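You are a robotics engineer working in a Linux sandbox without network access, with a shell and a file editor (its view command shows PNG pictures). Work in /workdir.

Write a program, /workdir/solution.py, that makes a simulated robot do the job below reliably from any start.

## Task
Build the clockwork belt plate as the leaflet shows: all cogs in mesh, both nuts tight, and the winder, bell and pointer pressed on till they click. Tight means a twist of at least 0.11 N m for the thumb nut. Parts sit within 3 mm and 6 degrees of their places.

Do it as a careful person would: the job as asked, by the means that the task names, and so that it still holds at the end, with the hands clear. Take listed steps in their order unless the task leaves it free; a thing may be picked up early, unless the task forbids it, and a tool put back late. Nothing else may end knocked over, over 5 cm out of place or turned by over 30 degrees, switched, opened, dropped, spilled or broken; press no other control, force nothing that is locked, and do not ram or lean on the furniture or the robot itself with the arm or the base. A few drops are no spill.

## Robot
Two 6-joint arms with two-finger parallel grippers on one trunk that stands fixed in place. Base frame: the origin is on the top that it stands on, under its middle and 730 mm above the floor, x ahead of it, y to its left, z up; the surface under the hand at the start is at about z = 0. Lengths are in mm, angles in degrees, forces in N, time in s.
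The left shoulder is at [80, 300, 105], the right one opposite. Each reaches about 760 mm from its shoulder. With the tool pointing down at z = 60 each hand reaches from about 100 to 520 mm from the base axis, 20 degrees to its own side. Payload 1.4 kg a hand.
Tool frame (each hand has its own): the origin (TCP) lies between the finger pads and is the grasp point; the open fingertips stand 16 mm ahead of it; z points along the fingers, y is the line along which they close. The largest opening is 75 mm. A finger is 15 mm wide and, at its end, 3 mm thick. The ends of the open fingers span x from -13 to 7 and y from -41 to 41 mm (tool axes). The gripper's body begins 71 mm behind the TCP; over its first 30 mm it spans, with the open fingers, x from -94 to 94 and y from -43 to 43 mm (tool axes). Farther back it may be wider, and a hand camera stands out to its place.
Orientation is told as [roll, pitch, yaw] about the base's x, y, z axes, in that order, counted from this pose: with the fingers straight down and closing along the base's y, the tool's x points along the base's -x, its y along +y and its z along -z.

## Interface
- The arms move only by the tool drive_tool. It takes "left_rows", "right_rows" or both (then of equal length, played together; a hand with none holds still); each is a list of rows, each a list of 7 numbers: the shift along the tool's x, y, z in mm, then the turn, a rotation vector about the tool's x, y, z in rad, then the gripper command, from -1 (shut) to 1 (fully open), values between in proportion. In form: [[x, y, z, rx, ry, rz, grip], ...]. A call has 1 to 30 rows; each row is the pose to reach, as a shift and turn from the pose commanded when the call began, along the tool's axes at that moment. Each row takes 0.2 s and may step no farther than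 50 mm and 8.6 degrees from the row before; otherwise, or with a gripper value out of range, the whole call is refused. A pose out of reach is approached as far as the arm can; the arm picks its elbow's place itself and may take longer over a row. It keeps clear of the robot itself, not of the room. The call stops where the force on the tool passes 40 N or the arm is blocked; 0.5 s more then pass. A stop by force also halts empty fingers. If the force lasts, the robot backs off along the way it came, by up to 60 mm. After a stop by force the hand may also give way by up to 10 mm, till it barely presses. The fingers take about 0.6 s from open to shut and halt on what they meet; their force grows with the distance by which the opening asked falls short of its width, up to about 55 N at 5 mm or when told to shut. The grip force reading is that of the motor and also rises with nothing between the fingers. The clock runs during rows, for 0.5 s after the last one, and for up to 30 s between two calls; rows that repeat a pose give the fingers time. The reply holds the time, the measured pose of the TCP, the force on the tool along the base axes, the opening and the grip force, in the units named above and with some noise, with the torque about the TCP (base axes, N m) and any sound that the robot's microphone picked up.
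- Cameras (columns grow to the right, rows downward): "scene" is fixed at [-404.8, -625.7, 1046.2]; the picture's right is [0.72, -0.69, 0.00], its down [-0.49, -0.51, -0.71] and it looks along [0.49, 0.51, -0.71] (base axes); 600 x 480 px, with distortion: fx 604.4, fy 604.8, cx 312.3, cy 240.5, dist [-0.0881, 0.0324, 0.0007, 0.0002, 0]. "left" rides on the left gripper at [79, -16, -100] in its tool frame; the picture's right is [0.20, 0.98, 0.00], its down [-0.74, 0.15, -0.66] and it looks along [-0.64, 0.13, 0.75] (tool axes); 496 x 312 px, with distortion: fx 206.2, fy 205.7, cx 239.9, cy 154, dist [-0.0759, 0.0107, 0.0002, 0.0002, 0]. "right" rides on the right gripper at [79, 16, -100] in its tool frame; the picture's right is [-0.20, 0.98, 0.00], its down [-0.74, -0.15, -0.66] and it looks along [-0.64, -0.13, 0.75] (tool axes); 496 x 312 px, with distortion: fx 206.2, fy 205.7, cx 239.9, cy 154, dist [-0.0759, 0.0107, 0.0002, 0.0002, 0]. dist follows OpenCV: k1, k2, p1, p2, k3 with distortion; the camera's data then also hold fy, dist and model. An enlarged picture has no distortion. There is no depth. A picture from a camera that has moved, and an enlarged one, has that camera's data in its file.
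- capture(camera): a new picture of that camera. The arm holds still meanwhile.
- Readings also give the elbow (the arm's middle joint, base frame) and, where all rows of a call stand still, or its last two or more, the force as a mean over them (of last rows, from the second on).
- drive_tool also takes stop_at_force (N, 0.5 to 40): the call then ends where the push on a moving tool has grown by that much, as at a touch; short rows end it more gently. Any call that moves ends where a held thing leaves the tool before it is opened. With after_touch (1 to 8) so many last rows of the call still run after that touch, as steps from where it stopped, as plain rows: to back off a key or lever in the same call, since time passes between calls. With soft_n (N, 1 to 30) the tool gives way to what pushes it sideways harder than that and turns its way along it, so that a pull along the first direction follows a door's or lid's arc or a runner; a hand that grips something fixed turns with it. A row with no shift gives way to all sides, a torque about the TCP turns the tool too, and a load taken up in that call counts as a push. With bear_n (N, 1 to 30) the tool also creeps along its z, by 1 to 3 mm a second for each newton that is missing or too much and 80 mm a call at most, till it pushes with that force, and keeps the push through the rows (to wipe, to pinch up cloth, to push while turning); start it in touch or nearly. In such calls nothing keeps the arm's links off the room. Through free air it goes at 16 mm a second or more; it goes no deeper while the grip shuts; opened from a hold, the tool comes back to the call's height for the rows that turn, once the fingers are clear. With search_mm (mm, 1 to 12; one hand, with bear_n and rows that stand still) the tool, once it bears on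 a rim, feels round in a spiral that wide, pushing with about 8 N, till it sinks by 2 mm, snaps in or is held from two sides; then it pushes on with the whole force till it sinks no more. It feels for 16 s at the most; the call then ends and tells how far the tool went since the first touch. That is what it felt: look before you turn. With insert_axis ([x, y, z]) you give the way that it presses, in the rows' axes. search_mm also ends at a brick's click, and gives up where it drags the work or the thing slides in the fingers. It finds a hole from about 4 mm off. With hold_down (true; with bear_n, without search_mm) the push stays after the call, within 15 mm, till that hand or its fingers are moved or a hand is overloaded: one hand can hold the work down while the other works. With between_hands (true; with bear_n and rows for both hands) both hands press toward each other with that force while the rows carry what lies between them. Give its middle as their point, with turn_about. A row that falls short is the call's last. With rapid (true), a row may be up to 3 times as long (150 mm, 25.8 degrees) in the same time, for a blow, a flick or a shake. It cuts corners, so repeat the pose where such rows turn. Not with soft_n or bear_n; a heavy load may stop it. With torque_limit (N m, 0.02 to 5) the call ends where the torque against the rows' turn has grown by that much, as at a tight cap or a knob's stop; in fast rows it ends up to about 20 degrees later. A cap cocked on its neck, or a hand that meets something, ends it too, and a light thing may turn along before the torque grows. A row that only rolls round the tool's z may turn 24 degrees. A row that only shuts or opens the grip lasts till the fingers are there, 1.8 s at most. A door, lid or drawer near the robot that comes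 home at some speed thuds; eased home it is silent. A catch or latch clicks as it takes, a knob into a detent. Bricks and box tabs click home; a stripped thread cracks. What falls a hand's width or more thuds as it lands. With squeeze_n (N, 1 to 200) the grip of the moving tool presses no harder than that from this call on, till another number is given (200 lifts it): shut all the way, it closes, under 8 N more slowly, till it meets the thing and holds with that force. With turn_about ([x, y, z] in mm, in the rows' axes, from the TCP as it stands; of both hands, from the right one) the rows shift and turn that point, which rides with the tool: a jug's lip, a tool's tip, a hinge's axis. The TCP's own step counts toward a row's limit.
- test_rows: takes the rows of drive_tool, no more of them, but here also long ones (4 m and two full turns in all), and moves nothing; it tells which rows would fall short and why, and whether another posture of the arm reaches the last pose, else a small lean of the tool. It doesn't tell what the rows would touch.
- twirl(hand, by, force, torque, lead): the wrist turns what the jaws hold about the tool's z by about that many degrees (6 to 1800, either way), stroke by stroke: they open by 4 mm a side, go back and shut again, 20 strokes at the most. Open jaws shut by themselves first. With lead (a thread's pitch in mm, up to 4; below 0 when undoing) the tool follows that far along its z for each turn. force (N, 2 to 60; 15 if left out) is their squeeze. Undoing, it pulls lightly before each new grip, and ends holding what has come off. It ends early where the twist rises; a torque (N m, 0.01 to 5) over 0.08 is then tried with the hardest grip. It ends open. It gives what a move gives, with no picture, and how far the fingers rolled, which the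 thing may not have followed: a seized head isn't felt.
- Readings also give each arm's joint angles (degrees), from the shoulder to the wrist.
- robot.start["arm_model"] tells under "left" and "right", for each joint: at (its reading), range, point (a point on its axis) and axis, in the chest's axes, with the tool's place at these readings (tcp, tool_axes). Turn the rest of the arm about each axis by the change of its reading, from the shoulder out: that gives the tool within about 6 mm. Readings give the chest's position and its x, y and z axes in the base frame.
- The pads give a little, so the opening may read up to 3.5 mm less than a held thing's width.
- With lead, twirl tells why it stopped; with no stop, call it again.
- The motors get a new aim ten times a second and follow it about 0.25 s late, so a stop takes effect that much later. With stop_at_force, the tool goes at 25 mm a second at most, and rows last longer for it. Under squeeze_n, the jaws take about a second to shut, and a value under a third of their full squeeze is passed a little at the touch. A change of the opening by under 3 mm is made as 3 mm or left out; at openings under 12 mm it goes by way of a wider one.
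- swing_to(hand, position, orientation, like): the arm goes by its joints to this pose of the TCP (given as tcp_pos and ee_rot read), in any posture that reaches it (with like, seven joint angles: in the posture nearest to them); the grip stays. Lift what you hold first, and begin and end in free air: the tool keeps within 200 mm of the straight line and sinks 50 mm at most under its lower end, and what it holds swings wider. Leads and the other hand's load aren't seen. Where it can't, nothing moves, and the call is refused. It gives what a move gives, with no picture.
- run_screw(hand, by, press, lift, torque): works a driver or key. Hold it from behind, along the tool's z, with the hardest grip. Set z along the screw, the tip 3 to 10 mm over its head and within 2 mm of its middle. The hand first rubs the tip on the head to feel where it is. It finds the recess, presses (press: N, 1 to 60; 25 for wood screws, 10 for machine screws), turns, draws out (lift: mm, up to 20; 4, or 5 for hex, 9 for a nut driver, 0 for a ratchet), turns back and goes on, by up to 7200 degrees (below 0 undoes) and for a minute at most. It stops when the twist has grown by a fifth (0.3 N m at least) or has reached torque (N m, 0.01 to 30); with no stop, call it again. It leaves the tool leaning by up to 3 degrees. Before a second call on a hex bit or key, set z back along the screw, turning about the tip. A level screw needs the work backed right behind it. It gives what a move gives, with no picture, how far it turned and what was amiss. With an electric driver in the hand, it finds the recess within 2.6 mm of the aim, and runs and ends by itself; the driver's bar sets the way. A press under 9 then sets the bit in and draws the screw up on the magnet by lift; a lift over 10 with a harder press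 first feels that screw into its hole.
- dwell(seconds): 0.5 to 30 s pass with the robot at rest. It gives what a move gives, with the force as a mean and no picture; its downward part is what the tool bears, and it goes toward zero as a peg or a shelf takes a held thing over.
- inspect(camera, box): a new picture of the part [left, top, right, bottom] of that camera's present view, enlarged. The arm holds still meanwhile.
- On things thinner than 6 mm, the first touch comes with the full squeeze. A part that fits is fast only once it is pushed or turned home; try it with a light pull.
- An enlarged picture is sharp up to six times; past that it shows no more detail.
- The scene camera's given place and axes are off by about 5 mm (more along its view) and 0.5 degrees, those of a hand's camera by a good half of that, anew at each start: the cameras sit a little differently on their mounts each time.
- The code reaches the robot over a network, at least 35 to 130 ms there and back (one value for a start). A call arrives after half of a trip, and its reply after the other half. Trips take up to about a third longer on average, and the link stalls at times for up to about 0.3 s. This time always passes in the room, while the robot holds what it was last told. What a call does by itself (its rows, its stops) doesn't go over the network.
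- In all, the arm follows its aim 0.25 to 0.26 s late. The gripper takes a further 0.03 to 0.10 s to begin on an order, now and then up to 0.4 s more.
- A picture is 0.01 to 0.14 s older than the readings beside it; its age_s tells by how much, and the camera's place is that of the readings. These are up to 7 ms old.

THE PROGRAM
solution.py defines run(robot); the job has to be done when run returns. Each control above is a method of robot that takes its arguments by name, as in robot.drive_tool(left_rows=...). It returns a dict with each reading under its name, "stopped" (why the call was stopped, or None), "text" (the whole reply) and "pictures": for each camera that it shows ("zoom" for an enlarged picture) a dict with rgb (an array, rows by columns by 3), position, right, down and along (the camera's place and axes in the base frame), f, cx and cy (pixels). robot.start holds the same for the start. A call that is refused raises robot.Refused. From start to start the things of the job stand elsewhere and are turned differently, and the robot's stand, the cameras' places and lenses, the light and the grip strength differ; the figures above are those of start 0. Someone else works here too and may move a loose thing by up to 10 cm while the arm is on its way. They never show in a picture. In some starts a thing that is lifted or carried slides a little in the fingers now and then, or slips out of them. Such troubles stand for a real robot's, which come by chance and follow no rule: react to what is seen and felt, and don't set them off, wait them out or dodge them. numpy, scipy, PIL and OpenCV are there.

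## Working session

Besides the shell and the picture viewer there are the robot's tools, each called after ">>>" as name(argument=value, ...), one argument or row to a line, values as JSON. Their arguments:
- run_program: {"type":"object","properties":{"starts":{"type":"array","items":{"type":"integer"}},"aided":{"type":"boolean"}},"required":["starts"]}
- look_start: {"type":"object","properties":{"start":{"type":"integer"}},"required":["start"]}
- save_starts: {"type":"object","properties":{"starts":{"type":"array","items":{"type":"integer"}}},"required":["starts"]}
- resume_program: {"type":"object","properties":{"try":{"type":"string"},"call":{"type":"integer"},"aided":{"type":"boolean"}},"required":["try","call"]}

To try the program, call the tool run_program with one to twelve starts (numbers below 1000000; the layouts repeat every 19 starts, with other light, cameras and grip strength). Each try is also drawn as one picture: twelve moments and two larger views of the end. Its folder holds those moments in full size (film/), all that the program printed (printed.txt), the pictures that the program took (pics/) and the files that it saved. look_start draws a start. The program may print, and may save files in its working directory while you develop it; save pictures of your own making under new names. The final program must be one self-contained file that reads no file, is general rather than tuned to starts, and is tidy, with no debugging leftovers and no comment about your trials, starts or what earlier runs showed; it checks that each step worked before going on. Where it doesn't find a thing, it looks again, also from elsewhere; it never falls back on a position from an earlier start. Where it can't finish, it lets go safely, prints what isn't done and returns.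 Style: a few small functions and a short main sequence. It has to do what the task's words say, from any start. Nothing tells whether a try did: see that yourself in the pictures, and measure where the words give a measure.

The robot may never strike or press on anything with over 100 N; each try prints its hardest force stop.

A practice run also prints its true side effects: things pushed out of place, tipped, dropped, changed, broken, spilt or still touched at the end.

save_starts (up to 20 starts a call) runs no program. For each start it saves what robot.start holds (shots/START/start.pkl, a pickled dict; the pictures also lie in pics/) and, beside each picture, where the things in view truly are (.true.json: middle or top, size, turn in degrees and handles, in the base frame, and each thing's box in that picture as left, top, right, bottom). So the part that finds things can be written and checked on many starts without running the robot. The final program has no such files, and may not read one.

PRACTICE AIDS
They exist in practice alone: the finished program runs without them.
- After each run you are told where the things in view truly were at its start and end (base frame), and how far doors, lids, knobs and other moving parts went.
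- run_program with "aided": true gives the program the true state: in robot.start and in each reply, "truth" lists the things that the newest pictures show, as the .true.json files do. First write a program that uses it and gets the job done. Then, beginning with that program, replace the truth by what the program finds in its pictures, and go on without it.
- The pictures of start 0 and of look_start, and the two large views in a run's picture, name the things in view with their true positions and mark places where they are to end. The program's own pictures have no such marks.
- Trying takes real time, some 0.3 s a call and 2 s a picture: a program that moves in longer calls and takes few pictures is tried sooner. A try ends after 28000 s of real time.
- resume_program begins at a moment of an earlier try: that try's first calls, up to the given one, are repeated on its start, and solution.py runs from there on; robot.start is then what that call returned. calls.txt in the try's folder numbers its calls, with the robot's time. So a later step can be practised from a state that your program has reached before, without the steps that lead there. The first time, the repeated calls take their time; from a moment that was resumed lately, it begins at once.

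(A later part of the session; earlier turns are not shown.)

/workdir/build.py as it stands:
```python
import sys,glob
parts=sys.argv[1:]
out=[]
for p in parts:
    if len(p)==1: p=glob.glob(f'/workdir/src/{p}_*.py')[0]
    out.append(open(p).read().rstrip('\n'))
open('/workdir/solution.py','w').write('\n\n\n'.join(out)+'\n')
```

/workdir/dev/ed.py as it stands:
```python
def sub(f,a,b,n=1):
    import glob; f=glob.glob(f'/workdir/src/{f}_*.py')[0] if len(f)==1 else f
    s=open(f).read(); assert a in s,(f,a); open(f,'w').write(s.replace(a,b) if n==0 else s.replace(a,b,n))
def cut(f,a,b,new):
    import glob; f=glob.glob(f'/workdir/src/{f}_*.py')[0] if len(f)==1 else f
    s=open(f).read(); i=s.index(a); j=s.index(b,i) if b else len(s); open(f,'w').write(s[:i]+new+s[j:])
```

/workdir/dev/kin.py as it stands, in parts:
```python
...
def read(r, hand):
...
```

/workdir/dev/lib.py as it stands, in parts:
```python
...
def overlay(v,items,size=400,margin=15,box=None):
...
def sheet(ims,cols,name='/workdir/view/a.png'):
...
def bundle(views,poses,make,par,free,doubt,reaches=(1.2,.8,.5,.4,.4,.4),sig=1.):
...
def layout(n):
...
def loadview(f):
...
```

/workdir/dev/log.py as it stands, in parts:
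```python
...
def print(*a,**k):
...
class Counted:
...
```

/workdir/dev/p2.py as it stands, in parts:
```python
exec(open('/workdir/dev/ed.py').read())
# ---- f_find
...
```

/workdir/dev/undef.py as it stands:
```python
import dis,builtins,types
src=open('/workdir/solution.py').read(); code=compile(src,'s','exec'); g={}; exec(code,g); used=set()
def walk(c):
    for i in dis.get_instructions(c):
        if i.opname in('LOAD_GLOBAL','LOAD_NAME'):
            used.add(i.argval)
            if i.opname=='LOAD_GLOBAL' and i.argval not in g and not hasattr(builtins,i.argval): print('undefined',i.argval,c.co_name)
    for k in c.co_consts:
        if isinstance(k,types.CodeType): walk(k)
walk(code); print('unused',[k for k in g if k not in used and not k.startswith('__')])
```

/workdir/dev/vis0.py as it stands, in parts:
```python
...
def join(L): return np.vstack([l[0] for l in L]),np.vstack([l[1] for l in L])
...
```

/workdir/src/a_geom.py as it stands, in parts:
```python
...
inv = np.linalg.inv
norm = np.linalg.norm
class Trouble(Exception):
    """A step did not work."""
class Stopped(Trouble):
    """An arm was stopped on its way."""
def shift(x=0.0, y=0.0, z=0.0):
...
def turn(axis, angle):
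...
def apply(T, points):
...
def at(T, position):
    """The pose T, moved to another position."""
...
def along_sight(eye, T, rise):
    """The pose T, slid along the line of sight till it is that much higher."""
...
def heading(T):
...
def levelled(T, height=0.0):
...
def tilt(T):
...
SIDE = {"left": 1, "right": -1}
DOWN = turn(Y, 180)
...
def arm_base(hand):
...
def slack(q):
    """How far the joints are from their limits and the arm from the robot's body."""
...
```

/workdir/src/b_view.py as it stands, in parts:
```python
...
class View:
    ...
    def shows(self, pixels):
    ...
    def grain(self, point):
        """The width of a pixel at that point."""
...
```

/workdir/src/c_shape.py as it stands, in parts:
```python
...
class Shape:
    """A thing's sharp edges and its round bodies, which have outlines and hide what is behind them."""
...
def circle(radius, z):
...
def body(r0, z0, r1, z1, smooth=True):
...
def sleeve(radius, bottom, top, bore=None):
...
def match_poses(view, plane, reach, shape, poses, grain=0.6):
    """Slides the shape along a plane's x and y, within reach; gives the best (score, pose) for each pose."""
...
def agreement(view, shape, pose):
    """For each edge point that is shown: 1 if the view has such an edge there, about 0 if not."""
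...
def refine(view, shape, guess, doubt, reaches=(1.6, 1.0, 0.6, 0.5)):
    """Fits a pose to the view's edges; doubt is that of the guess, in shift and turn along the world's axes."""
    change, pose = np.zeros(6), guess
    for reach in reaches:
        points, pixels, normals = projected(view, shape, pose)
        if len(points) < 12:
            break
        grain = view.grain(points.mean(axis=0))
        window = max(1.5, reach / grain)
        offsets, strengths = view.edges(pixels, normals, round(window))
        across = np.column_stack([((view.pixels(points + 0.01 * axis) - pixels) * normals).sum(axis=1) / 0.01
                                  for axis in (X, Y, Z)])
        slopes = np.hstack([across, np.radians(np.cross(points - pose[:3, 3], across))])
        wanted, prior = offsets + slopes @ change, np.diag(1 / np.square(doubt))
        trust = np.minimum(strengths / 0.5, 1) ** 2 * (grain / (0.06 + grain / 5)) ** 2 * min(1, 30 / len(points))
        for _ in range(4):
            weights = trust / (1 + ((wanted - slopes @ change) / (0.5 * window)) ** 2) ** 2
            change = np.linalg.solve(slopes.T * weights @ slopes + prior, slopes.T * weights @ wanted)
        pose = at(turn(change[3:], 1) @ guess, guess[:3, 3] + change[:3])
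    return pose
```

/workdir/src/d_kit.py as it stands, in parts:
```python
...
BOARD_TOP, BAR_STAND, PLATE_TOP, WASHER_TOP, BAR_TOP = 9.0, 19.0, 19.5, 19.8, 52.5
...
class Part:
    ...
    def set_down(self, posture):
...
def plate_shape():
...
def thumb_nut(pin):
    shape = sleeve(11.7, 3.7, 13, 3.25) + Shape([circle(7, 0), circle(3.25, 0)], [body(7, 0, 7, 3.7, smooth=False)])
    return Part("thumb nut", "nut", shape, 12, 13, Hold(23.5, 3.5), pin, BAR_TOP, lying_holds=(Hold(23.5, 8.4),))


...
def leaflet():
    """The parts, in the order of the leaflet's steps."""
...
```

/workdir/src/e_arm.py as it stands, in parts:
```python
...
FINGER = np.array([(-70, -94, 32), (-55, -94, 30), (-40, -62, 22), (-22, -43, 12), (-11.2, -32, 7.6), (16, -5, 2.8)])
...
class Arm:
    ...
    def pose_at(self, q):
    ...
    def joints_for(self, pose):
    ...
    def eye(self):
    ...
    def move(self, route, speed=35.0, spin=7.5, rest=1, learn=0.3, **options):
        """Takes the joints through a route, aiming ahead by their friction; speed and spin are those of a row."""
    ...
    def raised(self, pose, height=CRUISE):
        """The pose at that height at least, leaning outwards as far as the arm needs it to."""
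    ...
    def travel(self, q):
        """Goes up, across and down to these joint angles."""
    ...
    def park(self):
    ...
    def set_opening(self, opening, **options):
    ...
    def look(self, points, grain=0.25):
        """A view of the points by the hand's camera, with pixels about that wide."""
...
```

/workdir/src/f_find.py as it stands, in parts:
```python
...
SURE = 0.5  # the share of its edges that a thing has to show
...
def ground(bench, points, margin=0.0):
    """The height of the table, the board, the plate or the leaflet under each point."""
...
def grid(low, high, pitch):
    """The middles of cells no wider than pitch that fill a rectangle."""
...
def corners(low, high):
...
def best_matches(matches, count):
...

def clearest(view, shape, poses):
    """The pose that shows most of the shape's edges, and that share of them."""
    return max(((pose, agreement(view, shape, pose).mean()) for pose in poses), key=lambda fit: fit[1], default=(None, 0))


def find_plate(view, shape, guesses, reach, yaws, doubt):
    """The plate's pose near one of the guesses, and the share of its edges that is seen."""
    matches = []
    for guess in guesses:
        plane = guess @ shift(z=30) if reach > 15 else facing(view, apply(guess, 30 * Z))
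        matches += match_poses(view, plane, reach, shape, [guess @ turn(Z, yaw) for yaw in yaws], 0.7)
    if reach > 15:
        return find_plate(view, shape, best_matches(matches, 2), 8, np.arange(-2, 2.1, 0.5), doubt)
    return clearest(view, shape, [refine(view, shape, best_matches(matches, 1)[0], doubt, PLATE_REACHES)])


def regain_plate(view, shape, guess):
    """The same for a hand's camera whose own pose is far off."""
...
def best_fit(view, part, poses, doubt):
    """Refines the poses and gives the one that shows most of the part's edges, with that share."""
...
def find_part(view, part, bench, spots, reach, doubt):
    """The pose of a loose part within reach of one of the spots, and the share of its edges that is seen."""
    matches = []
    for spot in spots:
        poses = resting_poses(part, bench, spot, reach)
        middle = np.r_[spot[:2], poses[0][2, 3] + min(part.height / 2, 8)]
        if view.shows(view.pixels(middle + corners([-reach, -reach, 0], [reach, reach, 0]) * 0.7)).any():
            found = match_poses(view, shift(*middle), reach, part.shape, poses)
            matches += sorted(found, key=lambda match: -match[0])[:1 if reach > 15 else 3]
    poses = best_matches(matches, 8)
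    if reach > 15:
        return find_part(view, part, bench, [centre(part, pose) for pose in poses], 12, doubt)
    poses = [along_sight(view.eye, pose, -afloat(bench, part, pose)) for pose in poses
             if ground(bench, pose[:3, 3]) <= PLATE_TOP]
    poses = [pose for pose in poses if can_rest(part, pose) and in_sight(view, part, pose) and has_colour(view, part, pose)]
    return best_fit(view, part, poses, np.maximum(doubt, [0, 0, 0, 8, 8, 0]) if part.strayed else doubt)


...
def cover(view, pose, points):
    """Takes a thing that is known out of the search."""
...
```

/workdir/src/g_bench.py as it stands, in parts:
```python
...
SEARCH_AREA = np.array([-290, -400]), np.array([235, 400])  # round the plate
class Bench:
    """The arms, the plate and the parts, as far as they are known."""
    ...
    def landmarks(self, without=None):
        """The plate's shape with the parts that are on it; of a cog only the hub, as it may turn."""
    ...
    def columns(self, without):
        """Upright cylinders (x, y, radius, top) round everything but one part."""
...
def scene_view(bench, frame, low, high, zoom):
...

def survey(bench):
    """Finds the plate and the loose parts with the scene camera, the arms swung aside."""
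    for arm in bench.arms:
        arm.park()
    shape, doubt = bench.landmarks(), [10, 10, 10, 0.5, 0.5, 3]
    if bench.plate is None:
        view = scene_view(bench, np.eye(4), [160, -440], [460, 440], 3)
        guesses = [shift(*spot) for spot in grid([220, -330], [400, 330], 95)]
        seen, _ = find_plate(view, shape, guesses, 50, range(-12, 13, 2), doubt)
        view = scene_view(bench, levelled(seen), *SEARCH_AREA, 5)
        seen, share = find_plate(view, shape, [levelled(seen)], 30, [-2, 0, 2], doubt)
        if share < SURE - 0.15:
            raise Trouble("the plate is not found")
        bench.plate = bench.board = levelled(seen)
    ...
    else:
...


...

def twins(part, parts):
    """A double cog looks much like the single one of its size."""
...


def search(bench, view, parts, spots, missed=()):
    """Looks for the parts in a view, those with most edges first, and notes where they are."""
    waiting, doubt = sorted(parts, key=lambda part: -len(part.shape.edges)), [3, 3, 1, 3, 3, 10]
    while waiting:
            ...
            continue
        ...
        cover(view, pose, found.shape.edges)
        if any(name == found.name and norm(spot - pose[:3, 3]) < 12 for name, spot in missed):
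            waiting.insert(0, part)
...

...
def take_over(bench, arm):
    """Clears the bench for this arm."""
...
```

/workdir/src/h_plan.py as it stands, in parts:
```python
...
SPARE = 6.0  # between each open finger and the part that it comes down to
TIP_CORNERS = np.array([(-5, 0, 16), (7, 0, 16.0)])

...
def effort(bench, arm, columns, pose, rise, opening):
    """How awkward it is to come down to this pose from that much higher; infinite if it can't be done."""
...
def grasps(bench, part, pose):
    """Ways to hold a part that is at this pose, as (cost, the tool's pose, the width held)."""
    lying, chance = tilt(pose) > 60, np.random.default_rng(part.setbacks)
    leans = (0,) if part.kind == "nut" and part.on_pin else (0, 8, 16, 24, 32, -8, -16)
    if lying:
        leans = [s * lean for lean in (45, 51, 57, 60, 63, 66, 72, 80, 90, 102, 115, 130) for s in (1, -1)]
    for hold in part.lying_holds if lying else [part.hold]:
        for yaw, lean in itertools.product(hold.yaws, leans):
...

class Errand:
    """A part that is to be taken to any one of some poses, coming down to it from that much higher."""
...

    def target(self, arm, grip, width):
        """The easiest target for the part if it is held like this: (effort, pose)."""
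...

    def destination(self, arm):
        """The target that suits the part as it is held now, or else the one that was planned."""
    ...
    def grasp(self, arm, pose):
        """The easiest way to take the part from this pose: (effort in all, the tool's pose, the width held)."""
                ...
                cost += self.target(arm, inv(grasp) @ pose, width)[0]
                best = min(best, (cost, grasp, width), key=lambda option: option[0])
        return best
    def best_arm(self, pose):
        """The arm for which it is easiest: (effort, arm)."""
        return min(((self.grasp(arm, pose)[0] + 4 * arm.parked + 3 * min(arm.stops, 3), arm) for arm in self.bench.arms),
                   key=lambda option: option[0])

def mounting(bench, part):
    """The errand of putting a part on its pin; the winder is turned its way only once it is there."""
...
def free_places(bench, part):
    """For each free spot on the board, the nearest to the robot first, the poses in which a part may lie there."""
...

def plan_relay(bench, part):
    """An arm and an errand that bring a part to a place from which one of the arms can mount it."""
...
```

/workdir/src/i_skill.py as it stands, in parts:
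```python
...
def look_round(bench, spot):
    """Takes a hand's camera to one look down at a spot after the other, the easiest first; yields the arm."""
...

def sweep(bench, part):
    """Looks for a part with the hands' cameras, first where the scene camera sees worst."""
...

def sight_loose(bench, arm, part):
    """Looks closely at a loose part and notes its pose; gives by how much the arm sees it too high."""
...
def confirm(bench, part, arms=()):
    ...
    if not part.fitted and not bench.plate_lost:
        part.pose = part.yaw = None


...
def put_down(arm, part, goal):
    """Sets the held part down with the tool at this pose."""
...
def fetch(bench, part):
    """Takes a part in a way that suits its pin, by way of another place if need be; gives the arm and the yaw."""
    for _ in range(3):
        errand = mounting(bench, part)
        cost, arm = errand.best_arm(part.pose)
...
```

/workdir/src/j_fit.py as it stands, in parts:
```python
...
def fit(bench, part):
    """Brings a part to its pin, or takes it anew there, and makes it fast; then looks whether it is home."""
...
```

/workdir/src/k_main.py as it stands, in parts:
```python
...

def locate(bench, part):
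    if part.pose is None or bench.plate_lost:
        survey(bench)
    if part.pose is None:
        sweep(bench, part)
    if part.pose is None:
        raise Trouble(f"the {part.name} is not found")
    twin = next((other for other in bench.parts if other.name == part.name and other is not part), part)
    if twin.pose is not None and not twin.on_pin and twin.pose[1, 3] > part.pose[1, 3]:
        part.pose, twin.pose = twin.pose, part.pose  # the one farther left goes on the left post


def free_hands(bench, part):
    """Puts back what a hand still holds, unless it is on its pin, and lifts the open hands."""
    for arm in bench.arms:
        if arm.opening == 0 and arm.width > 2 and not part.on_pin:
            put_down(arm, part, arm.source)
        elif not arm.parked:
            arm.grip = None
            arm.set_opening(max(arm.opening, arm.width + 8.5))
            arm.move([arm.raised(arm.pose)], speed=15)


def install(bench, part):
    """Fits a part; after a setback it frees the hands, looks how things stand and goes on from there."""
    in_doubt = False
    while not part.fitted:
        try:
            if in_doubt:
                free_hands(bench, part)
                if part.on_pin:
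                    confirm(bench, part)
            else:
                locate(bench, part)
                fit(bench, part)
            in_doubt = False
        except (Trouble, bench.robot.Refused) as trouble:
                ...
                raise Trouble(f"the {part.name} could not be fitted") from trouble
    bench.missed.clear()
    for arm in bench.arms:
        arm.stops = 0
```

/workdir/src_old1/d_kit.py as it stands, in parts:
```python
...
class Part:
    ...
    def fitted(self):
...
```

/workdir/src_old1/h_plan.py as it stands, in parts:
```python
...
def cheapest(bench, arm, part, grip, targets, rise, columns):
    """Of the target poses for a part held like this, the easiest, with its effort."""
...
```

View /workdir/view/a.png

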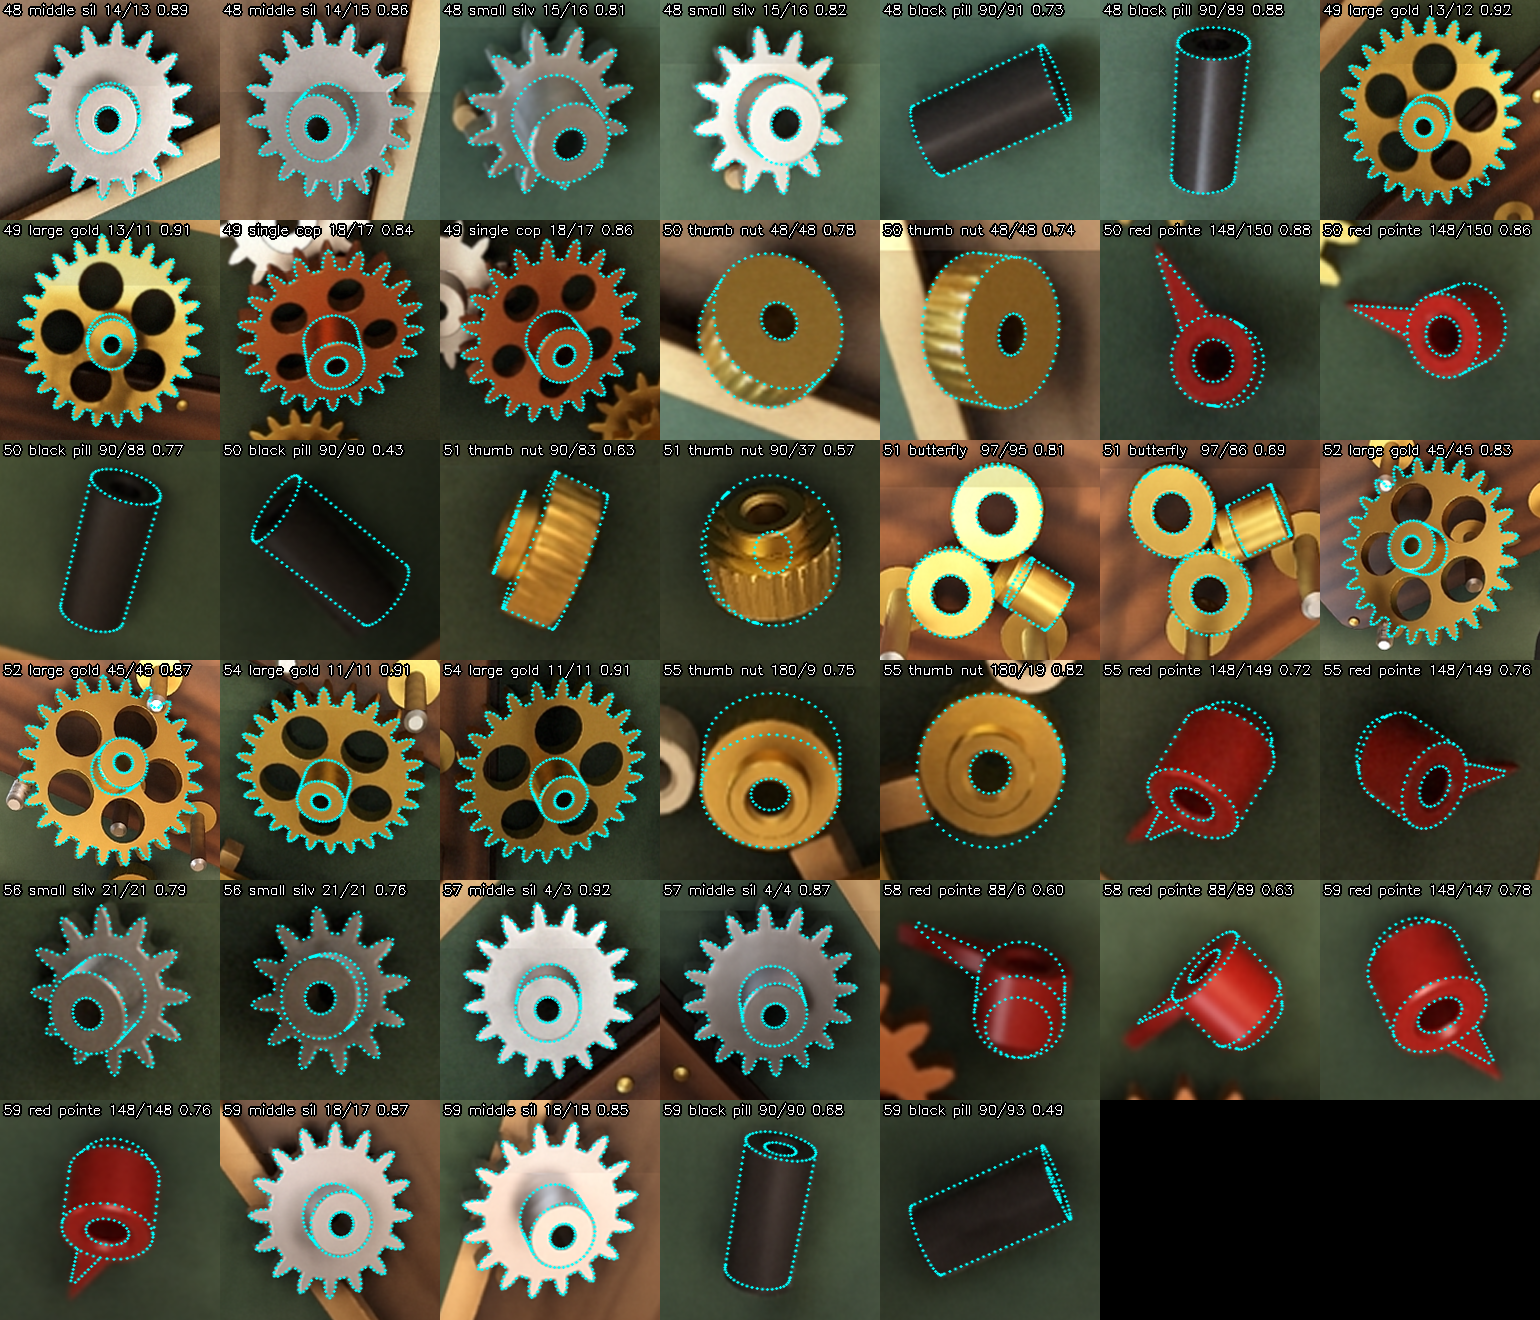

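```bash
cd /workdir && grep -h "left the\|leaves\|slipp\|fell\|dropped" runs/026_*/log.txt runs/021_*/log.txt | cut -c1-260 | head; cat > dev/t_nut.py <<'E'
exec(open('/workdir/dev/lib.py').read())
def make(rb,zb,rs,zs,zh,rh):
    return sleeve(rh,zh,13,3.25)+Shape([circle(rb,zb),circle(3.25,zb),circle(rs,zs)],[body(rb,zb,rb,zs),body(rs,zs,rs,zh,smooth=False)])
par=dict(rb=6,zb=0,rs=8,zs=3,zh=3.9,rh=11.7)
V=[];P=[]
for f in sorted(glob.glob('/workdir/runs/030_*5[15]/stray10_?.pkl')):
    v,d=loadview(f); t=d['truth']; b=Bench.__new__(Bench); b.parts=leaflet(); b.board=b.plate=d['plate']
    part=b.parts[10]; part.shape=make(**par); c=np.array(t['centre'],float)
    poses=[shift(*c[:2],9)@p for p in part.fallen_poses if abs(tilt(p)-t['tilt'])<5]
    T,s=best_fit(v,part,best_matches(match_poses(v,shift(*c),16,part.shape,poses),4),[3,3,3,3,3,3]); V.append(v); P.append(T); print(s,tilt(T))
par,P=bundle(V,P,make,par,['rb','zb','rs','zs','zh'],[3,3,3,3,3,3])
print([round(tilt(T)) for T in P])
sheet([overlay(v,[(make(**par),T)],380) for v,T in zip(V,P)],4)
E
python3 dev/t_nut.py
```

```text
    ! 104 drive_tool stopped in row 5 (left hand): the held thing left the tool; the commanded pose is now the measured one ['stopped in row 5 (left hand): the held thing left the tool; the commanded pose is now the measured one']
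Setback: the left arm stopped: stopped in row 5 (left hand): the held thing left the tool; the commanded pose is now the measured one.
    ! 135 drive_tool stopped in row 6 (left hand): the held thing left the tool; the commanded pose is now the measured one ['stopped in row 6 (left hand): the held thing left the tool; the commanded pose is now the measured one']
Setback: the left arm stopped: stopped in row 6 (left hand): the held thing left the tool; the commanded pose is now the measured one.
    ! 990 drive_tool stopped in row 3 (right hand): the held thing left the tool; the commanded pose is now the measured one ['stops so far: 1, the hardest at 40 N', 'stopped in row 3 (right hand): the held thing left the tool; the commanded pose is now the me
Setback: the right arm stopped: stopped in row 3 (right hand): the held thing left the tool; the commanded pose is now the measured one.
    ! 63 drive_tool stopped in row 4 (left hand): the held thing left the tool; the commanded pose is now the measured one ['stopped in row 4 (left hand): the held thing left the tool; the commanded pose is now the measured one']
Setback: the left arm stopped: stopped in row 4 (left hand): the held thing left the tool; the commanded pose is now the measured one.
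0.583418 83.38737977687109
0.5141421 90.8556415261781
0.71481985 179.2007269017397
0.6014421 177.46874679717737
{'rb': 6.6, 'zb': 0.39, 'rs': 6.98, 'zs': 3.24, 'zh': 3.75, 'rh': 11.7} rms 0.33 [0.57, 0.53, 0.81, 0.71]
[83, 91, 178, 178]
```

View /workdir/view/a.png

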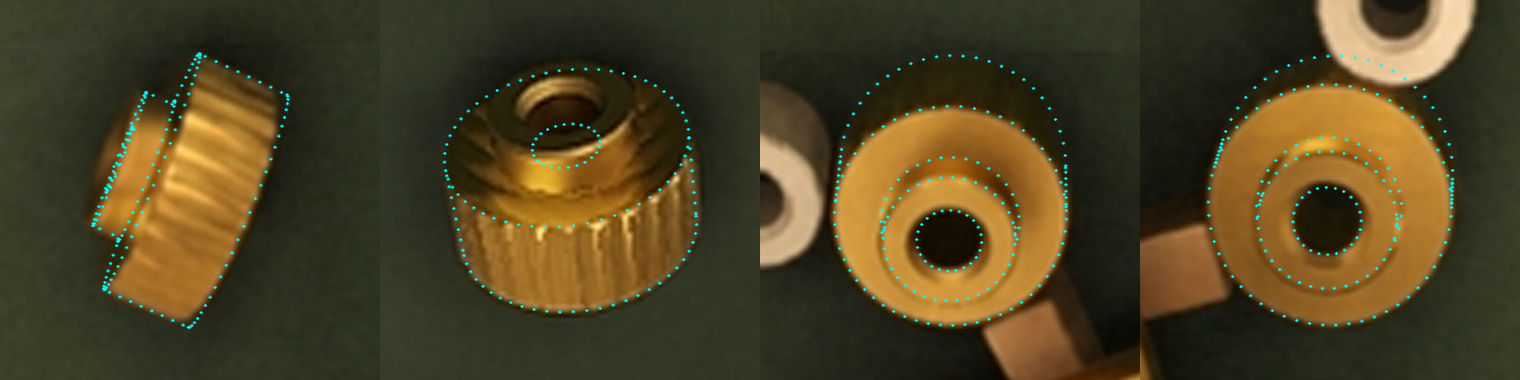

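```bash
cd /workdir && cat > /tmp/e2.py <<'E'
exec(open('/workdir/dev/ed.py').read())
sub('d','''Shape([circle(7, 0), circle(3.25, 0)], [body(7, 0, 7, 3.7, smooth=False)])''','''Shape([circle(6.6, 0), circle(3.25, 0)], [body(6.6, 0, 6.6, 3.7, smooth=False)])''')
cut('f','def clearest','def find_plate','''def clearest(view, shape, poses):
    """The pose for which the view bears out the shape's edges best, and the share of them that it shows."""
    fits = [(pose, agreement(view, shape, pose)) for pose in poses] or [(None, np.zeros(1))]
    pose, edges = max(fits, key=lambda fit: fit[1].sum() / math.sqrt(len(fit[1])))
    return pose, edges.mean()


''')
sub('f','''[:1 if reach > 15 else 3]
    poses = best_matches(matches, 8)''','''[:1 if reach > 15 else 3 + 9 * part.strayed]
    poses = best_matches(matches, 8 + 8 * part.strayed)''')
E
python3 /tmp/e2.py; python3 dev/t_stray.py | grep -v "bar\|silv\|gold\|copp"
```

```text
('48 middle sil 14/12 0.90', array([-3.98, 11.86, -1.53]), np.float64(-1.1), 1)
('48 middle sil 14/15 0.86', array([-3.81, 12.32,  0.35]), np.float64(0.0), 1)
('48 black pill 90/89 0.72', array([-5.84, 11.6 , -1.97]), np.float64(-2.1), 0)
('48 black pill 90/90 0.85', array([-1.03, 12.  ,  2.37]), np.float64(2.3), 0)
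('49 single cop 18/17 0.84', array([-3.85,  1.01,  0.1 ]), np.float64(0.4), 1)
('49 single cop 18/17 0.86', array([-2.76,  1.46,  0.14]), np.float64(0.6), 1)
('50 thumb nut 48/48 0.78', array([ 2.9 , -3.71, -1.36]), np.float64(-1.9), 0)
('50 thumb nut 48/48 0.74', array([ 4.77, -4.28, -1.2 ]), np.float64(-1.7), 1)
('50 red pointe 148/150 0.88', array([ 8.13, -2.18,  3.33]), np.float64(-0.8), 0)
('50 red pointe 148/150 0.86', array([ 7.03, -0.3 ,  3.47]), np.float64(-0.7), 1)
('50 black pill 90/93 0.79', array([ 8.61, -4.85, -5.64]), np.float64(-6.3), 0)
('50 black pill 90/89 0.42', array([ 5.25, -0.74,  3.02]), np.float64(2.9), 0)
('51 thumb nut 90/90 0.58', array([-4.92,  6.78, -2.3 ]), np.float64(-3.0), 0)
('51 thumb nut 90/46 0.60', array([ 3.8 ,  8.79, -5.81]), np.float64(-5.1), 0)
('51 butterfly  97/95 0.81', array([-5.55,  3.09, -1.74]), np.float64(-1.9), 1)
('51 butterfly  97/87 0.69', array([-5.31,  1.95, -5.65]), np.float64(-7.0), 1)
('55 thumb nut 180/177 0.85', array([-2.43, -1.48, -1.2 ]), np.float64(-1.3), 0)
('55 thumb nut 180/177 0.76', array([-0.69, -0.16, -1.53]), np.float64(-1.7), 1)
('55 red pointe 148/149 0.71', array([-7.82, -1.19,  4.26]), np.float64(0.1), 1)
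('55 red pointe 148/149 0.76', array([-7.97,  0.59,  6.45]), np.float64(2.3), 0)
('57 middle sil 4/3 0.93', array([-7.41,  7.34,  0.12]), np.float64(-7.4), 0)
('57 middle sil 4/4 0.88', array([-7.57,  8.66, -1.47]), np.float64(-8.3), 1)
('58 red pointe 88/6 0.60', array([ 1.36, -2.95, -3.05]), np.float64(-5.2), 0)
('58 red pointe 88/89 0.63', array([-0.5 , -2.88, -2.18]), np.float64(-6.0), 0)
('59 red pointe 148/145 0.80', array([ 1.92, -9.  ,  1.33]), np.float64(-2.9), 1)
('59 red pointe 148/148 0.76', array([ 0.18, -7.3 ,  5.24]), np.float64(1.0), 1)
('59 middle sil 18/18 0.89', array([ 4.25, -5.19, -1.8 ]), np.float64(-2.3), 1)
('59 middle sil 18/18 0.85', array([ 4.16, -6.43, -0.67]), np.float64(-1.0), 1)
('59 black pill 90/90 0.68', array([ 8.57, -8.18, -7.28]), np.float64(-7.4), 0)
('59 black pill 90/93 0.49', array([ 5.72, -7.  ,  1.48]), np.float64(0.9), 0)
```

```bash
cd /workdir && cat > /tmp/e3.py <<'E'
exec(open('/workdir/dev/ed.py').read())
# ---- bench
cut('g','def survey','def twins','''def first_plate(bench):
    """The plate's pose, by the scene camera, whose own pose is set right by it, or else by a hand's camera."""
    shape, doubt, area = plate_shape(), [10, 10, 10, 0.5, 0.5, 3], ([160, -440], [460, 440])
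    guesses, yaws = [shift(*spot) for spot in grid([220, -330], [400, 330], 95)], range(-12, 13, 2)
    seen = levelled(find_plate(scene_view(bench, np.eye(4), *area, 3), shape, guesses, 50, yaws, doubt)[0])
    seen, share = find_plate(scene_view(bench, seen, [-80, -130], [80, 130], 5), shape, [seen], 30, [-2, 0, 2], doubt)
    if share > SURE - 0.15:
        bench.scene = levelled(seen) @ inv(seen) @ bench.scene
        return levelled(seen)
    for arm, y in itertools.product(bench.arms, (230, 80)):
        arm.travel(arm.raised(shift(280, y * SIDE[arm.hand], 170) @ DOWN))
        view = arm.look(corners([*area[0], 0], [*area[1], 0]), 0.5)
        arm.park()
        seen, share = regain_plate(view, shape, find_plate(view, shape, guesses, 50, yaws, doubt)[0])
        if share > SURE - 0.1:
            return levelled(along_sight(view.eye, seen, -seen[2, 3]))
    raise Trouble("the plate is not found")


def follow_plate(bench, view, shape):
    """Finds the plate anew if it has been moved."""
    doubt = [10, 10, 0.5, 0.1, 0.1, 3]
    if find_plate(view, shape, [bench.plate], 10, [-2, 0, 2], doubt)[1] < SURE - 0.15:
        guesses = [bench.plate @ shift(*spot) for spot in grid([-130, -130], [130, 130], 90)]
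        seen, share = find_plate(view, shape, guesses, 50, range(-30, 31, 2), doubt)
        if share > SURE - 0.1:
            bench.plate = levelled(seen)
    bench.plate_lost = False


def survey(bench):
    """Finds the plate and the loose parts with the scene camera, the arms swung aside."""
    for arm in bench.arms:
        arm.park()
    if bench.plate is None:
        bench.plate = bench.board = first_plate(bench)
    view, shape = scene_view(bench, bench.board, *SEARCH_AREA, 5), bench.landmarks()
    follow_plate(bench, view, shape)
    cover(view, bench.plate, shape.edges)
    search(bench, view, [part for part in bench.parts if not part.on_pin],
           [apply(bench.board, spot) for spot in grid(*SEARCH_AREA, 90)], bench.missed)


''')
sub('g','''key=lambda part: -len(part.shape.edges))''','''key=lambda part: (part.strayed, -len(part.shape.edges)))''')
# ---- plan
sub('h','''    lying, chance = tilt(pose) > 60, np.random.default_rng(part.setbacks)
    leans = (0,) if part.kind == "nut" and part.on_pin else (0, 8, 16, 24, 32, -8, -16)
    if lying:
        leans = [s * lean for lean in (45, 51, 57, 60, 63, 66, 72, 80, 90, 102, 115, 130) for s in (1, -1)]
''','''    lying = part.lying_holds and (tilt(pose) > 35 or part.kind == "bar" and pose[2, 3] < BAR_STAND - 5)
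    leans = (0,) if part.kind == "nut" and part.on_pin else (0, 8, 16, 24, 32, -8, -16)
    if lying:
        leans = sorted({side * lean for lean in LYING_LEANS for side in (1, -1)})
    chance = np.random.default_rng(part.setbacks)
''')
sub('h','''TIP_CORNERS =''','''LYING_LEANS = 0, 15, 30, 45, 51, 57, 60, 63, 66, 72, 80, 90, 102, 115, 130, 138, 160  # from a part's axis
TIP_CORNERS =''')
cut('h','    def target(self','    def destination','''    def choices(self, grip):
        """The targets, each with a cost of its own."""
        return [(0, target) for target in self.targets]

    def target(self, arm, grip, width):
        """The easiest target for the part if it is held like this: (effort, pose)."""
        key = arm.hand, width, *grip.round(2).flat
        if key not in self.known:
            self.known[key] = cheapest(
                (cost + effort(self.bench, arm, self.columns, target @ inv(grip), self.rise, width + 7), target)
                for cost, target in self.choices(grip))
        return self.known[key]

''')
sub('h','''class Errand:''','''def cheapest(options):
    return min(options, key=lambda option: option[0])


class Errand:''')
sub('h','''                best = min(best, (cost, grasp, width), key=lambda option: option[0])''','''                best = cheapest([best, (cost, grasp, width)])''')
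cut('h','        return min(((self.grasp','def mounting','''        return cheapest((self.grasp(arm, pose)[0] + 4 * arm.parked + 3 * min(arm.stops, 3), arm)
                        for arm in self.bench.arms)


class Righting(Errand):
    """A fallen part that is to be set down at a place, as nearly upright as the hand can turn it."""

    def choices(self, grip):
        poses = [self.part.set_down(turn(Z, yaw) @ turn(Y, lean) @ DOWN @ at(grip, 0))
                 for yaw in range(0, 360, 20) for lean in (-45, -30, 0, 30, 45)]
        least = min(map(tilt, poses))
        return [(0.5 * tilt(pose), shift(*self.targets[0][:3, 3]) @ pose) for pose in poses if tilt(pose) < least + 50]


''')
cut('h','def plan_relay',None,'''def relays(bench, part):
    """Ways to bring a part to a place from which one of the arms can mount it: (effort, arm, errand)."""
    onward = mounting(bench, part)
    for targets in free_places(bench, part):
        targets = targets[::2] if part.period == 360 else targets
        costs = [onward.best_arm(target)[0] for target in (targets if part.period == 360 else targets[:1])]
        if min(costs) < math.inf:
            errand = Errand(bench, part, [target for target, cost in zip(targets, itertools.cycle(costs))
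                                          if cost < min(costs) + 4], 22)
            cost, arm = errand.best_arm(part.pose)
            yield cost + min(costs), arm, errand


def rightings(bench, part):
    for targets in free_places(bench, part)[::3]:
        errand = Righting(bench, part, targets, 22)
        yield *errand.best_arm(part.pose), errand


def plan_relay(bench, part):
    """An arm and an errand that bring a part closer to being mounted."""
    for ways in relays, rightings:
        options = list(itertools.islice((way for way in ways(bench, part) if way[0] < math.inf), 4))
        if options:
            return cheapest(options)[1:]
    bench.missed.append((part.name, part.pose[:3, 3]))
    part.pose = None
    raise Trouble(f"there is no way to bring the {part.name} within reach")
''')
# ---- skills
cut('i','def sweep','def sight_loose','''def cover_known(bench, arm, view, part):
    """Takes the fingers and the known things out of the search for a part; one that has strayed may be on the plate."""
    for side in 1, -1:
        cover(view, arm.pose, np.array([(x, side * (37.5 + y), z) for z, back, thickness in FINGER
                                        for x in (back, 7) for y in (0, thickness)]))
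    if not part.strayed:
        cover(view, bench.plate, bench.landmarks().edges)
    for other in bench.parts:
        if other.on_pin and (other.kind, other.radius) == (part.kind, part.radius):
            cover(view, bench.plate @ other.home(other.yaw), other.shape.edges)
        elif not other.on_pin and other.pose is not None and view.grain(other.pose[:3, 3]) > 0.1:
            cover(view, other.pose, other.shape.edges)


def sweep(bench, part):
    """Looks for a part with the hands' cameras, first where it was last or where the scene camera sees worst."""
    starts = [spot for name, spot in bench.missed if name == part.name] or [arm_base("left")]
    spots = [apply(bench.board, spot) for spot in grid(*SEARCH_AREA, 135)]
    for spot in sorted(spots, key=lambda spot: norm(spot - starts[0])):
        for arm in itertools.islice(look_round(bench, spot), 1):
            view = arm.look(spot + corners([-130, -130, 0], [130, 130, 30]), 0.5)
            cover_known(bench, arm, view, part)
            search(bench, view, [other for other in bench.parts if other.pose is None and not other.on_pin],
                   [spot + near for near in grid([-130, -130], [130, 130], 90)], bench.missed[1:])
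        if part.pose is not None:
            return


''')
sub('i','''        part.pose = part.yaw = None
''','''        part.pose, part.yaw, part.strayed = None, None, True
''')
sub('i','''    for _ in range(3):
        errand = mounting''','''    for _ in range(4):
        errand = mounting''')
cut('k','def locate','def install','''def locate(bench, part):
    if part.pose is None or bench.plate_lost:
        survey(bench)
    if part.pose is None:
        sweep(bench, part)
    if part.pose is None:
        part.strayed = True
        bench.missed.clear()
        raise Trouble(f"the {part.name} is not found")
    twin = next((other for other in bench.parts if other.name == part.name and other is not part), part)
    if twin.pose is not None and not twin.on_pin and twin.pose[1, 3] > part.pose[1, 3]:  # left goes to the left post
        part.pose, twin.pose, part.strayed, twin.strayed = twin.pose, part.pose, twin.strayed, part.strayed


def note_loss(bench, arm, part):
    """Notes that a part has left the hand; if that was over its pin, it may be on it."""
    spot, home = (arm.pose @ arm.grip)[:3, 3], bench.plate @ part.home(0)
    bench.missed.insert(0, (part.name, spot))
    if norm((spot - home[:3, 3])[:2]) < 8:
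        part.pose, part.yaw = home, heading(inv(bench.plate) @ arm.pose @ arm.grip)


def free_hands(bench, part):
    """Puts back what a hand still holds, unless it is on its pin, and lifts the open hands."""
    for arm in bench.arms:
        if arm.grip is not None and not part.on_pin:
            part.strayed = True
            arm.set_opening(0)
            put_down(arm, part, arm.source) if arm.width > 2 else note_loss(bench, arm, part)
        if not arm.parked:
            arm.grip = None
            arm.set_opening(max(arm.opening, arm.width + 8.5))
            arm.move([arm.raised(arm.pose)], speed=15)


''')
cut('k','    bench.missed.clear()\n    for arm in bench.arms:\n        arm.stops',None,'''    bench.missed.clear()
    for arm in bench.arms:
        arm.stops = 0


def prepare(bench):
    """Finds the things and lets each arm learn its errors while the plate is bare; what fails here is tried anew."""
    with contextlib.suppress(Trouble):
        survey(bench)
        for arm in bench.arms:
            with contextlib.suppress(Trouble):
                take_over(bench, arm)


def withdraw(bench, part):
    """Lets go and takes the hands away."""
    with contextlib.suppress(Trouble, bench.robot.Refused):
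        free_hands(bench, part)
    for arm in bench.arms:
        with contextlib.suppress(Trouble, bench.robot.Refused):
            arm.park()


def run(robot):
    bench = Bench(robot)
    prepare(bench)
    try:
        for part in bench.parts:
            install(bench, part)
    except Trouble as trouble:
        print(f"Giving up: {trouble}.")
    withdraw(bench, part)
    left = [part.name for part in bench.parts if not part.fitted]
    print("Not fitted: " + ", ".join(left) if left else "All parts are fitted.")
''')
E
python3 /tmp/e3.py; python3 build.py src/*.py; python3 dev/undef.py; cat dev/t_plan.py dev/t_search.py dev/t_first.py
```

```text
unused ['run']
exec(open('/workdir/dev/lib.py').read())
if __name__=='__main__':
  kinds=[a for a in sys.argv[1:] if not a.isdigit()]
  for n in [int(a) for a in sys.argv[1:] if a.isdigit()] or range(19):
    b=layout(n); out=[]; t0=time.time()
    for p in b.parts:
        if p.pose is not None and (not kinds or p.kind in kinds):
            def show(e,pose):
                c,a=e.best_arm(pose); s='%s%.0f'%(a.hand[0],c); h=None
                if c<99:
                    _,g,w=e.grasp(a,pose); h=e.target(a,inv(g)@pose,w)[1]; G=h@inv(pose)@g
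                    if kinds: s+=' (w%.0f pick %s put %s yaw %.0f)'%(w,lean(g),lean(G),heading(h))
                return c,s,h
            c,s,h=show(mounting(b,p),p.pose); s=p.kind[:3]+' '+s
            if c>=29:
                try:
                    a,e=plan_relay(b,p); c,s2,h=show(e,p.pose); s+=' relay '+s2+' + '+show(mounting(b,p),h)[1]
                except Trouble as e: s+=' FAIL '
            out.append(s)
        p.pose=None; p.yaw=-90*(p.kind=='pointer'); p.fitted=True
    print(n,'%.0fs'%(time.time()-t0),', '.join(out),flush=True)
exec(open('/workdir/dev/lib.py').read())
if __name__=='__main__':
  for run in sys.argv[1:]:
    n=int(run.split('start')[1]); v,d=loadview(f'/workdir/runs/{run}/mosaic.pkl'); tb=layout(n%19)
    b=layout(n%19); b.plate=b.board=d['plate']
    for p in b.parts: p.pose=None
    t=time.time(); cover(v,b.plate,b.landmarks().edges)
    search(b,v,b.parts,[apply(b.board,s) for s in grid(*SEARCH_AREA,90)])
    out=[]
    for p in b.parts:
        tr=[q for q in tb.parts if q.name==p.name and q.pose is not None]
        if p.pose is None: out.append(p.name+' NONE'); continue
        e=min([norm((centre(p,p.pose)-centre(q,q.pose))[:2]) for q in tr] or [999])
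        if p.kind=='winder': e=min([norm((centre(p,p.pose)-apply(q.pose@inv(ON_ITS_SIDE),0*Z))[:2]) for q in tr] or [999])
        if e>17 or tilt(p.pose)%102>5 and tilt(p.pose)<97: out.append('%s e%.0f z%.0f t%.0f'%(p.name,e,p.pose[2,3],tilt(p.pose)))
    print(run,'%.0fs'%(time.time()-t),out,flush=True)
exec(open('/workdir/dev/lib.py').read())
D=[d for d in pickle.load(open('/workdir/dev/first.pkl','rb')) if d['n']<190 and not (d['run'][:3]=='021' and d['n']>100)]
shape=plate_shape(); ims=[]; res=[]
def cands(view,plate,yaws,mode):
    matches=[]
    ray=unit(plate[:3,3]-view.eye)
    if mode=='flat': return match_poses(view,plate@shift(z=30),50,shape,[plate@turn(Z,y) for y in yaws],.7)
    for k in (-14,0,14):
        guess=shift(*k*ray)@plate
        matches+=match_poses(view,facing(view,apply(guess,30*Z)),45,shape,[guess@turn(Z,y) for y in yaws],1.0 if mode=='f1' else 1.6)
    return matches
def fin(view,poses,doubt,reaches):
    out=[]
    for p in poses:
        p=refine(view,shape,p,doubt,reaches); out.append((agreement(view,shape,p).mean(),p))
    return max(out,key=lambda o:o[0])
for d in D:
    v=View(cv2.imdecode(d['png'],1),d['pose'],d['focal'],d['centre']); v.screens.append(functools.partial(behind_fingers,mount=d['mount'],opening=56))
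    doubt=[10,10,10,4,4,4]; t=time.time(); r=[]
    for mode in 'flat','f1','f2':
        m=cands(v,d['plate'],range(-8,9,2),mode)
        r+=[fin(v,best_matches(m,1),doubt,(2.5,2,1.5,1,.7,.6))[0],fin(v,best_matches(m,3),doubt,(4,4,3,3,2,2,1.5,1,.7,.6))[0]]
    res.append(r)
    if min(r)<.5: print(d['run'],d['hand'],np.array(r))
print(len(res),(np.array(res)>.5).sum(0))
```

```bash
cd /workdir && cat > /tmp/e4.py <<'E'
exec(open('/workdir/dev/ed.py').read())
sub('i',''', bench.missed[1:])''',''')''')
sub('g','''
           [apply(bench.board, spot) for spot in grid(*SEARCH_AREA, 90)], bench.missed)''','''
           [apply(bench.board, spot) for spot in grid(*SEARCH_AREA, 90)])''')
sub('g','''def search(bench, view, parts, spots, missed=()):''','''def search(bench, view, parts, spots):''')
sub('g','''        if any(name == found.name and norm(spot - pose[:3, 3]) < 12 for name, spot in missed):''','''        if sum(name == found.name and norm(spot - pose[:3, 3]) < 12 for name, spot in bench.missed) > 1:''')
E
python3 /tmp/e4.py
cat > dev/x9.py <<'E'
TRIES=8
def things(robot):
    out={}
    for c in 'scene','left','right':
        t=robot.capture(camera=c).get('truth',[])
        for o in (t if isinstance(t,list) else t.get('things',[])): out[o['name'],tuple(o['centre'])]=o
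    return list(out.values())
_to=thread_on; _dropped=set()
def thread_on(bench,arm,part,yaw):
    if part in _dropped: return _to(bench,arm,part,yaw)
    _dropped.add(part); rng=bench.rng
    q=arm.joints_for(shift(z=part.drop+26)@bench.plate@part.home(yaw)@inv(arm.grip))
    start,end=arm.raised(arm.pose_at(arm.goal)),arm.raised(arm.pose_at(q))
    f=rng.uniform(.2,.95); mid=arm.pose_at(arm.raised(arm.pose_at(start+f*(end-start))))
    mid=arm.raised(at(turn(mid[:3,1],rng.choice([-35,35]))@mid,mid[:3,3]))
    if slack(mid)<2: mid=arm.raised(arm.pose_at(start+f*(end-start)))
    arm.move([start,mid]); arm.set_opening(60); bench.robot.dwell(seconds=2); arm.opening=0
    p=arm.pose[:3,3]; T=[o for o in things(bench.robot) if o['name']==part.name]; T.sort(key=lambda o:norm(np.array(o['centre'][:2])-p[:2]))
    print('DROP',part.name,'%.2f'%f,p-bench.plate[:3,3],'->',[(np.array(o['centre'])-bench.plate[:3,3],o['tilt']) for o in T[:1]])
    raise Stopped('dropped on purpose')
def screw_down(*a): return True
_pr=plan_relay
def plan_relay(bench,part):
    t=time.time(); arm,e=_pr(bench,part); print('RELAY',type(e).__name__,arm.hand,tilt(part.pose),'%.0fs'%(time.time()-t)); return arm,e
def run(robot):
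    import traceback
    bench = Bench(Counted(robot)); prepare(bench); k=int(abs(robot.start['pictures']['scene']['position'][0]) * 10); bench.rng=np.random.default_rng(k)
    for i in [[7,14],[10,7],[14,11],[1,10]][k%4]:
        part = bench.parts[i]; print('== step',i,part.name,time.time()-_T0)
        if part.kind=='nut': part.seat=56.5
        try: install(bench,part)
        except Exception:
            print('FAILED', part.name, traceback.format_exc()[-900:]); free_hands(bench, part)
    withdraw(bench,part)
    _print('fitted',''.join(str(p.setbacks) if p.fitted else '.' for p in bench.parts))
E
python3 build.py src/*.py dev/log.py dev/x9.py; python3 dev/undef.py
cat > dev/t_right.py <<'E'
exec(open('/workdir/dev/lib.py').read())
rng=np.random.default_rng(int(sys.argv[1]))
for trial in range(10):
    b=layout(int(rng.integers(19))); i=rng.choice([7,10,14])
    for p in b.parts[:i]: p.pose=None; p.yaw=0; p.fitted=True
    p=b.parts[i]; F=[T for T in p.fallen_poses if tilt(T)>60]; p.strayed=True
    c=b.columns(p)
    while 1:
        spot=apply(b.board,np.r_[rng.uniform(-90,180),rng.uniform(-300,300),9])
        if ground(b,spot,10)==9 and (norm(c[:,:2]-spot[:2],axis=1)-c[:,2]).min()>22: break
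    p.pose=shift(*spot)@F[rng.integers(len(F))]; out=[]; t0=time.time()
    for k in range(4):
        e=mounting(b,p); c,a=e.best_arm(p.pose); out.append('t%.0f %s %.0f'%(tilt(p.pose),a.hand[0],c))
        if c<29: break
        try: a,e=plan_relay(b,p)
        except Trouble: out.append('FAIL'); break
        _,g,w=e.grasp(a,p.pose); p.pose=e.target(a,inv(g)@p.pose,w)[1]; out.append(type(e).__name__[:3]+' '+a.hand[0])
    print(p.kind,spot.round(),'%.0fs'%(time.time()-t0),out,flush=True)
E
(timeout 500 python3 dev/t_right.py 1 > /tmp/r1.txt 2>&1 &) ; timeout 500 python3 dev/t_right.py 2; sleep 5; cat /tmp/r1.txt
```

```text
unused ['run', 'save_state', 'load_state', 'truth']
pillar [309. 138.   9.] 0s ['t90 l 21']
nut [ 425. -138.    9.] 17s ['t90 l inf', 'Rig r', 't15 l 5']
pillar [ 380. -160.    9.] 4s ['t90 l inf', 'Err r', 't0 l 6']
pointer [489. 159.   9.] 33s ['t148 l inf', 'Rig r', 't57 l inf', 'Err r', 't0 r 9']
nut [316. 434.   9.] 18s ['t90 l 38', 'Rig l', 't12 l 6']
pointer [478.  82.   9.] 31s ['t90 l 38', 'Rig l', 't12 r 7']
pointer [257. -88.   9.] 79s ['t180 l inf', 'Rig r', 't93 l inf', 'Rig r', 't12 l 9']
nut [412. 359.   9.] 15s ['t90 l inf', 'Rig l', 't35 l inf', 'Err r', 't0 l 4']
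nut [388. 267.   9.] 19s ['t90 l 36', 'Rig l', 't15 l 15']
nut [394. 247.   9.] 12s ['t90 l inf', 'Rig l', 't35 r 19']
nut [484. -63.   9.] 13s ['t90 l inf', 'Rig r', 't42 r 12']
pillar [236. 202.   9.] 17s ['t90 l inf', 'Rig r', 't12 l 8']
nut [317. 123.   9.] 23s ['t90 l 31', 'Rig l', 't30 l 15']
pillar [283.   7.   9.] 1s ['t90 l 22']
pointer [493. 326.   9.] 27s ['t90 l inf', 'Rig l', 't15 r 8']
pillar [ 303. -354.    9.] 3s ['t90 r 30', 'Err r', 't0 r 6']
pointer [ 367. -281.    9.] 29s ['t90 r 30', 'Rig r', 't12 l 9']
nut [239.  67.   9.] 17s ['t90 l inf', 'Rig r', 't21 l 8']
nut [245. 134.   9.] 7s ['t90 l inf', 'FAIL']
pillar [298. 253.   9.] 0s ['t90 l 24']
```

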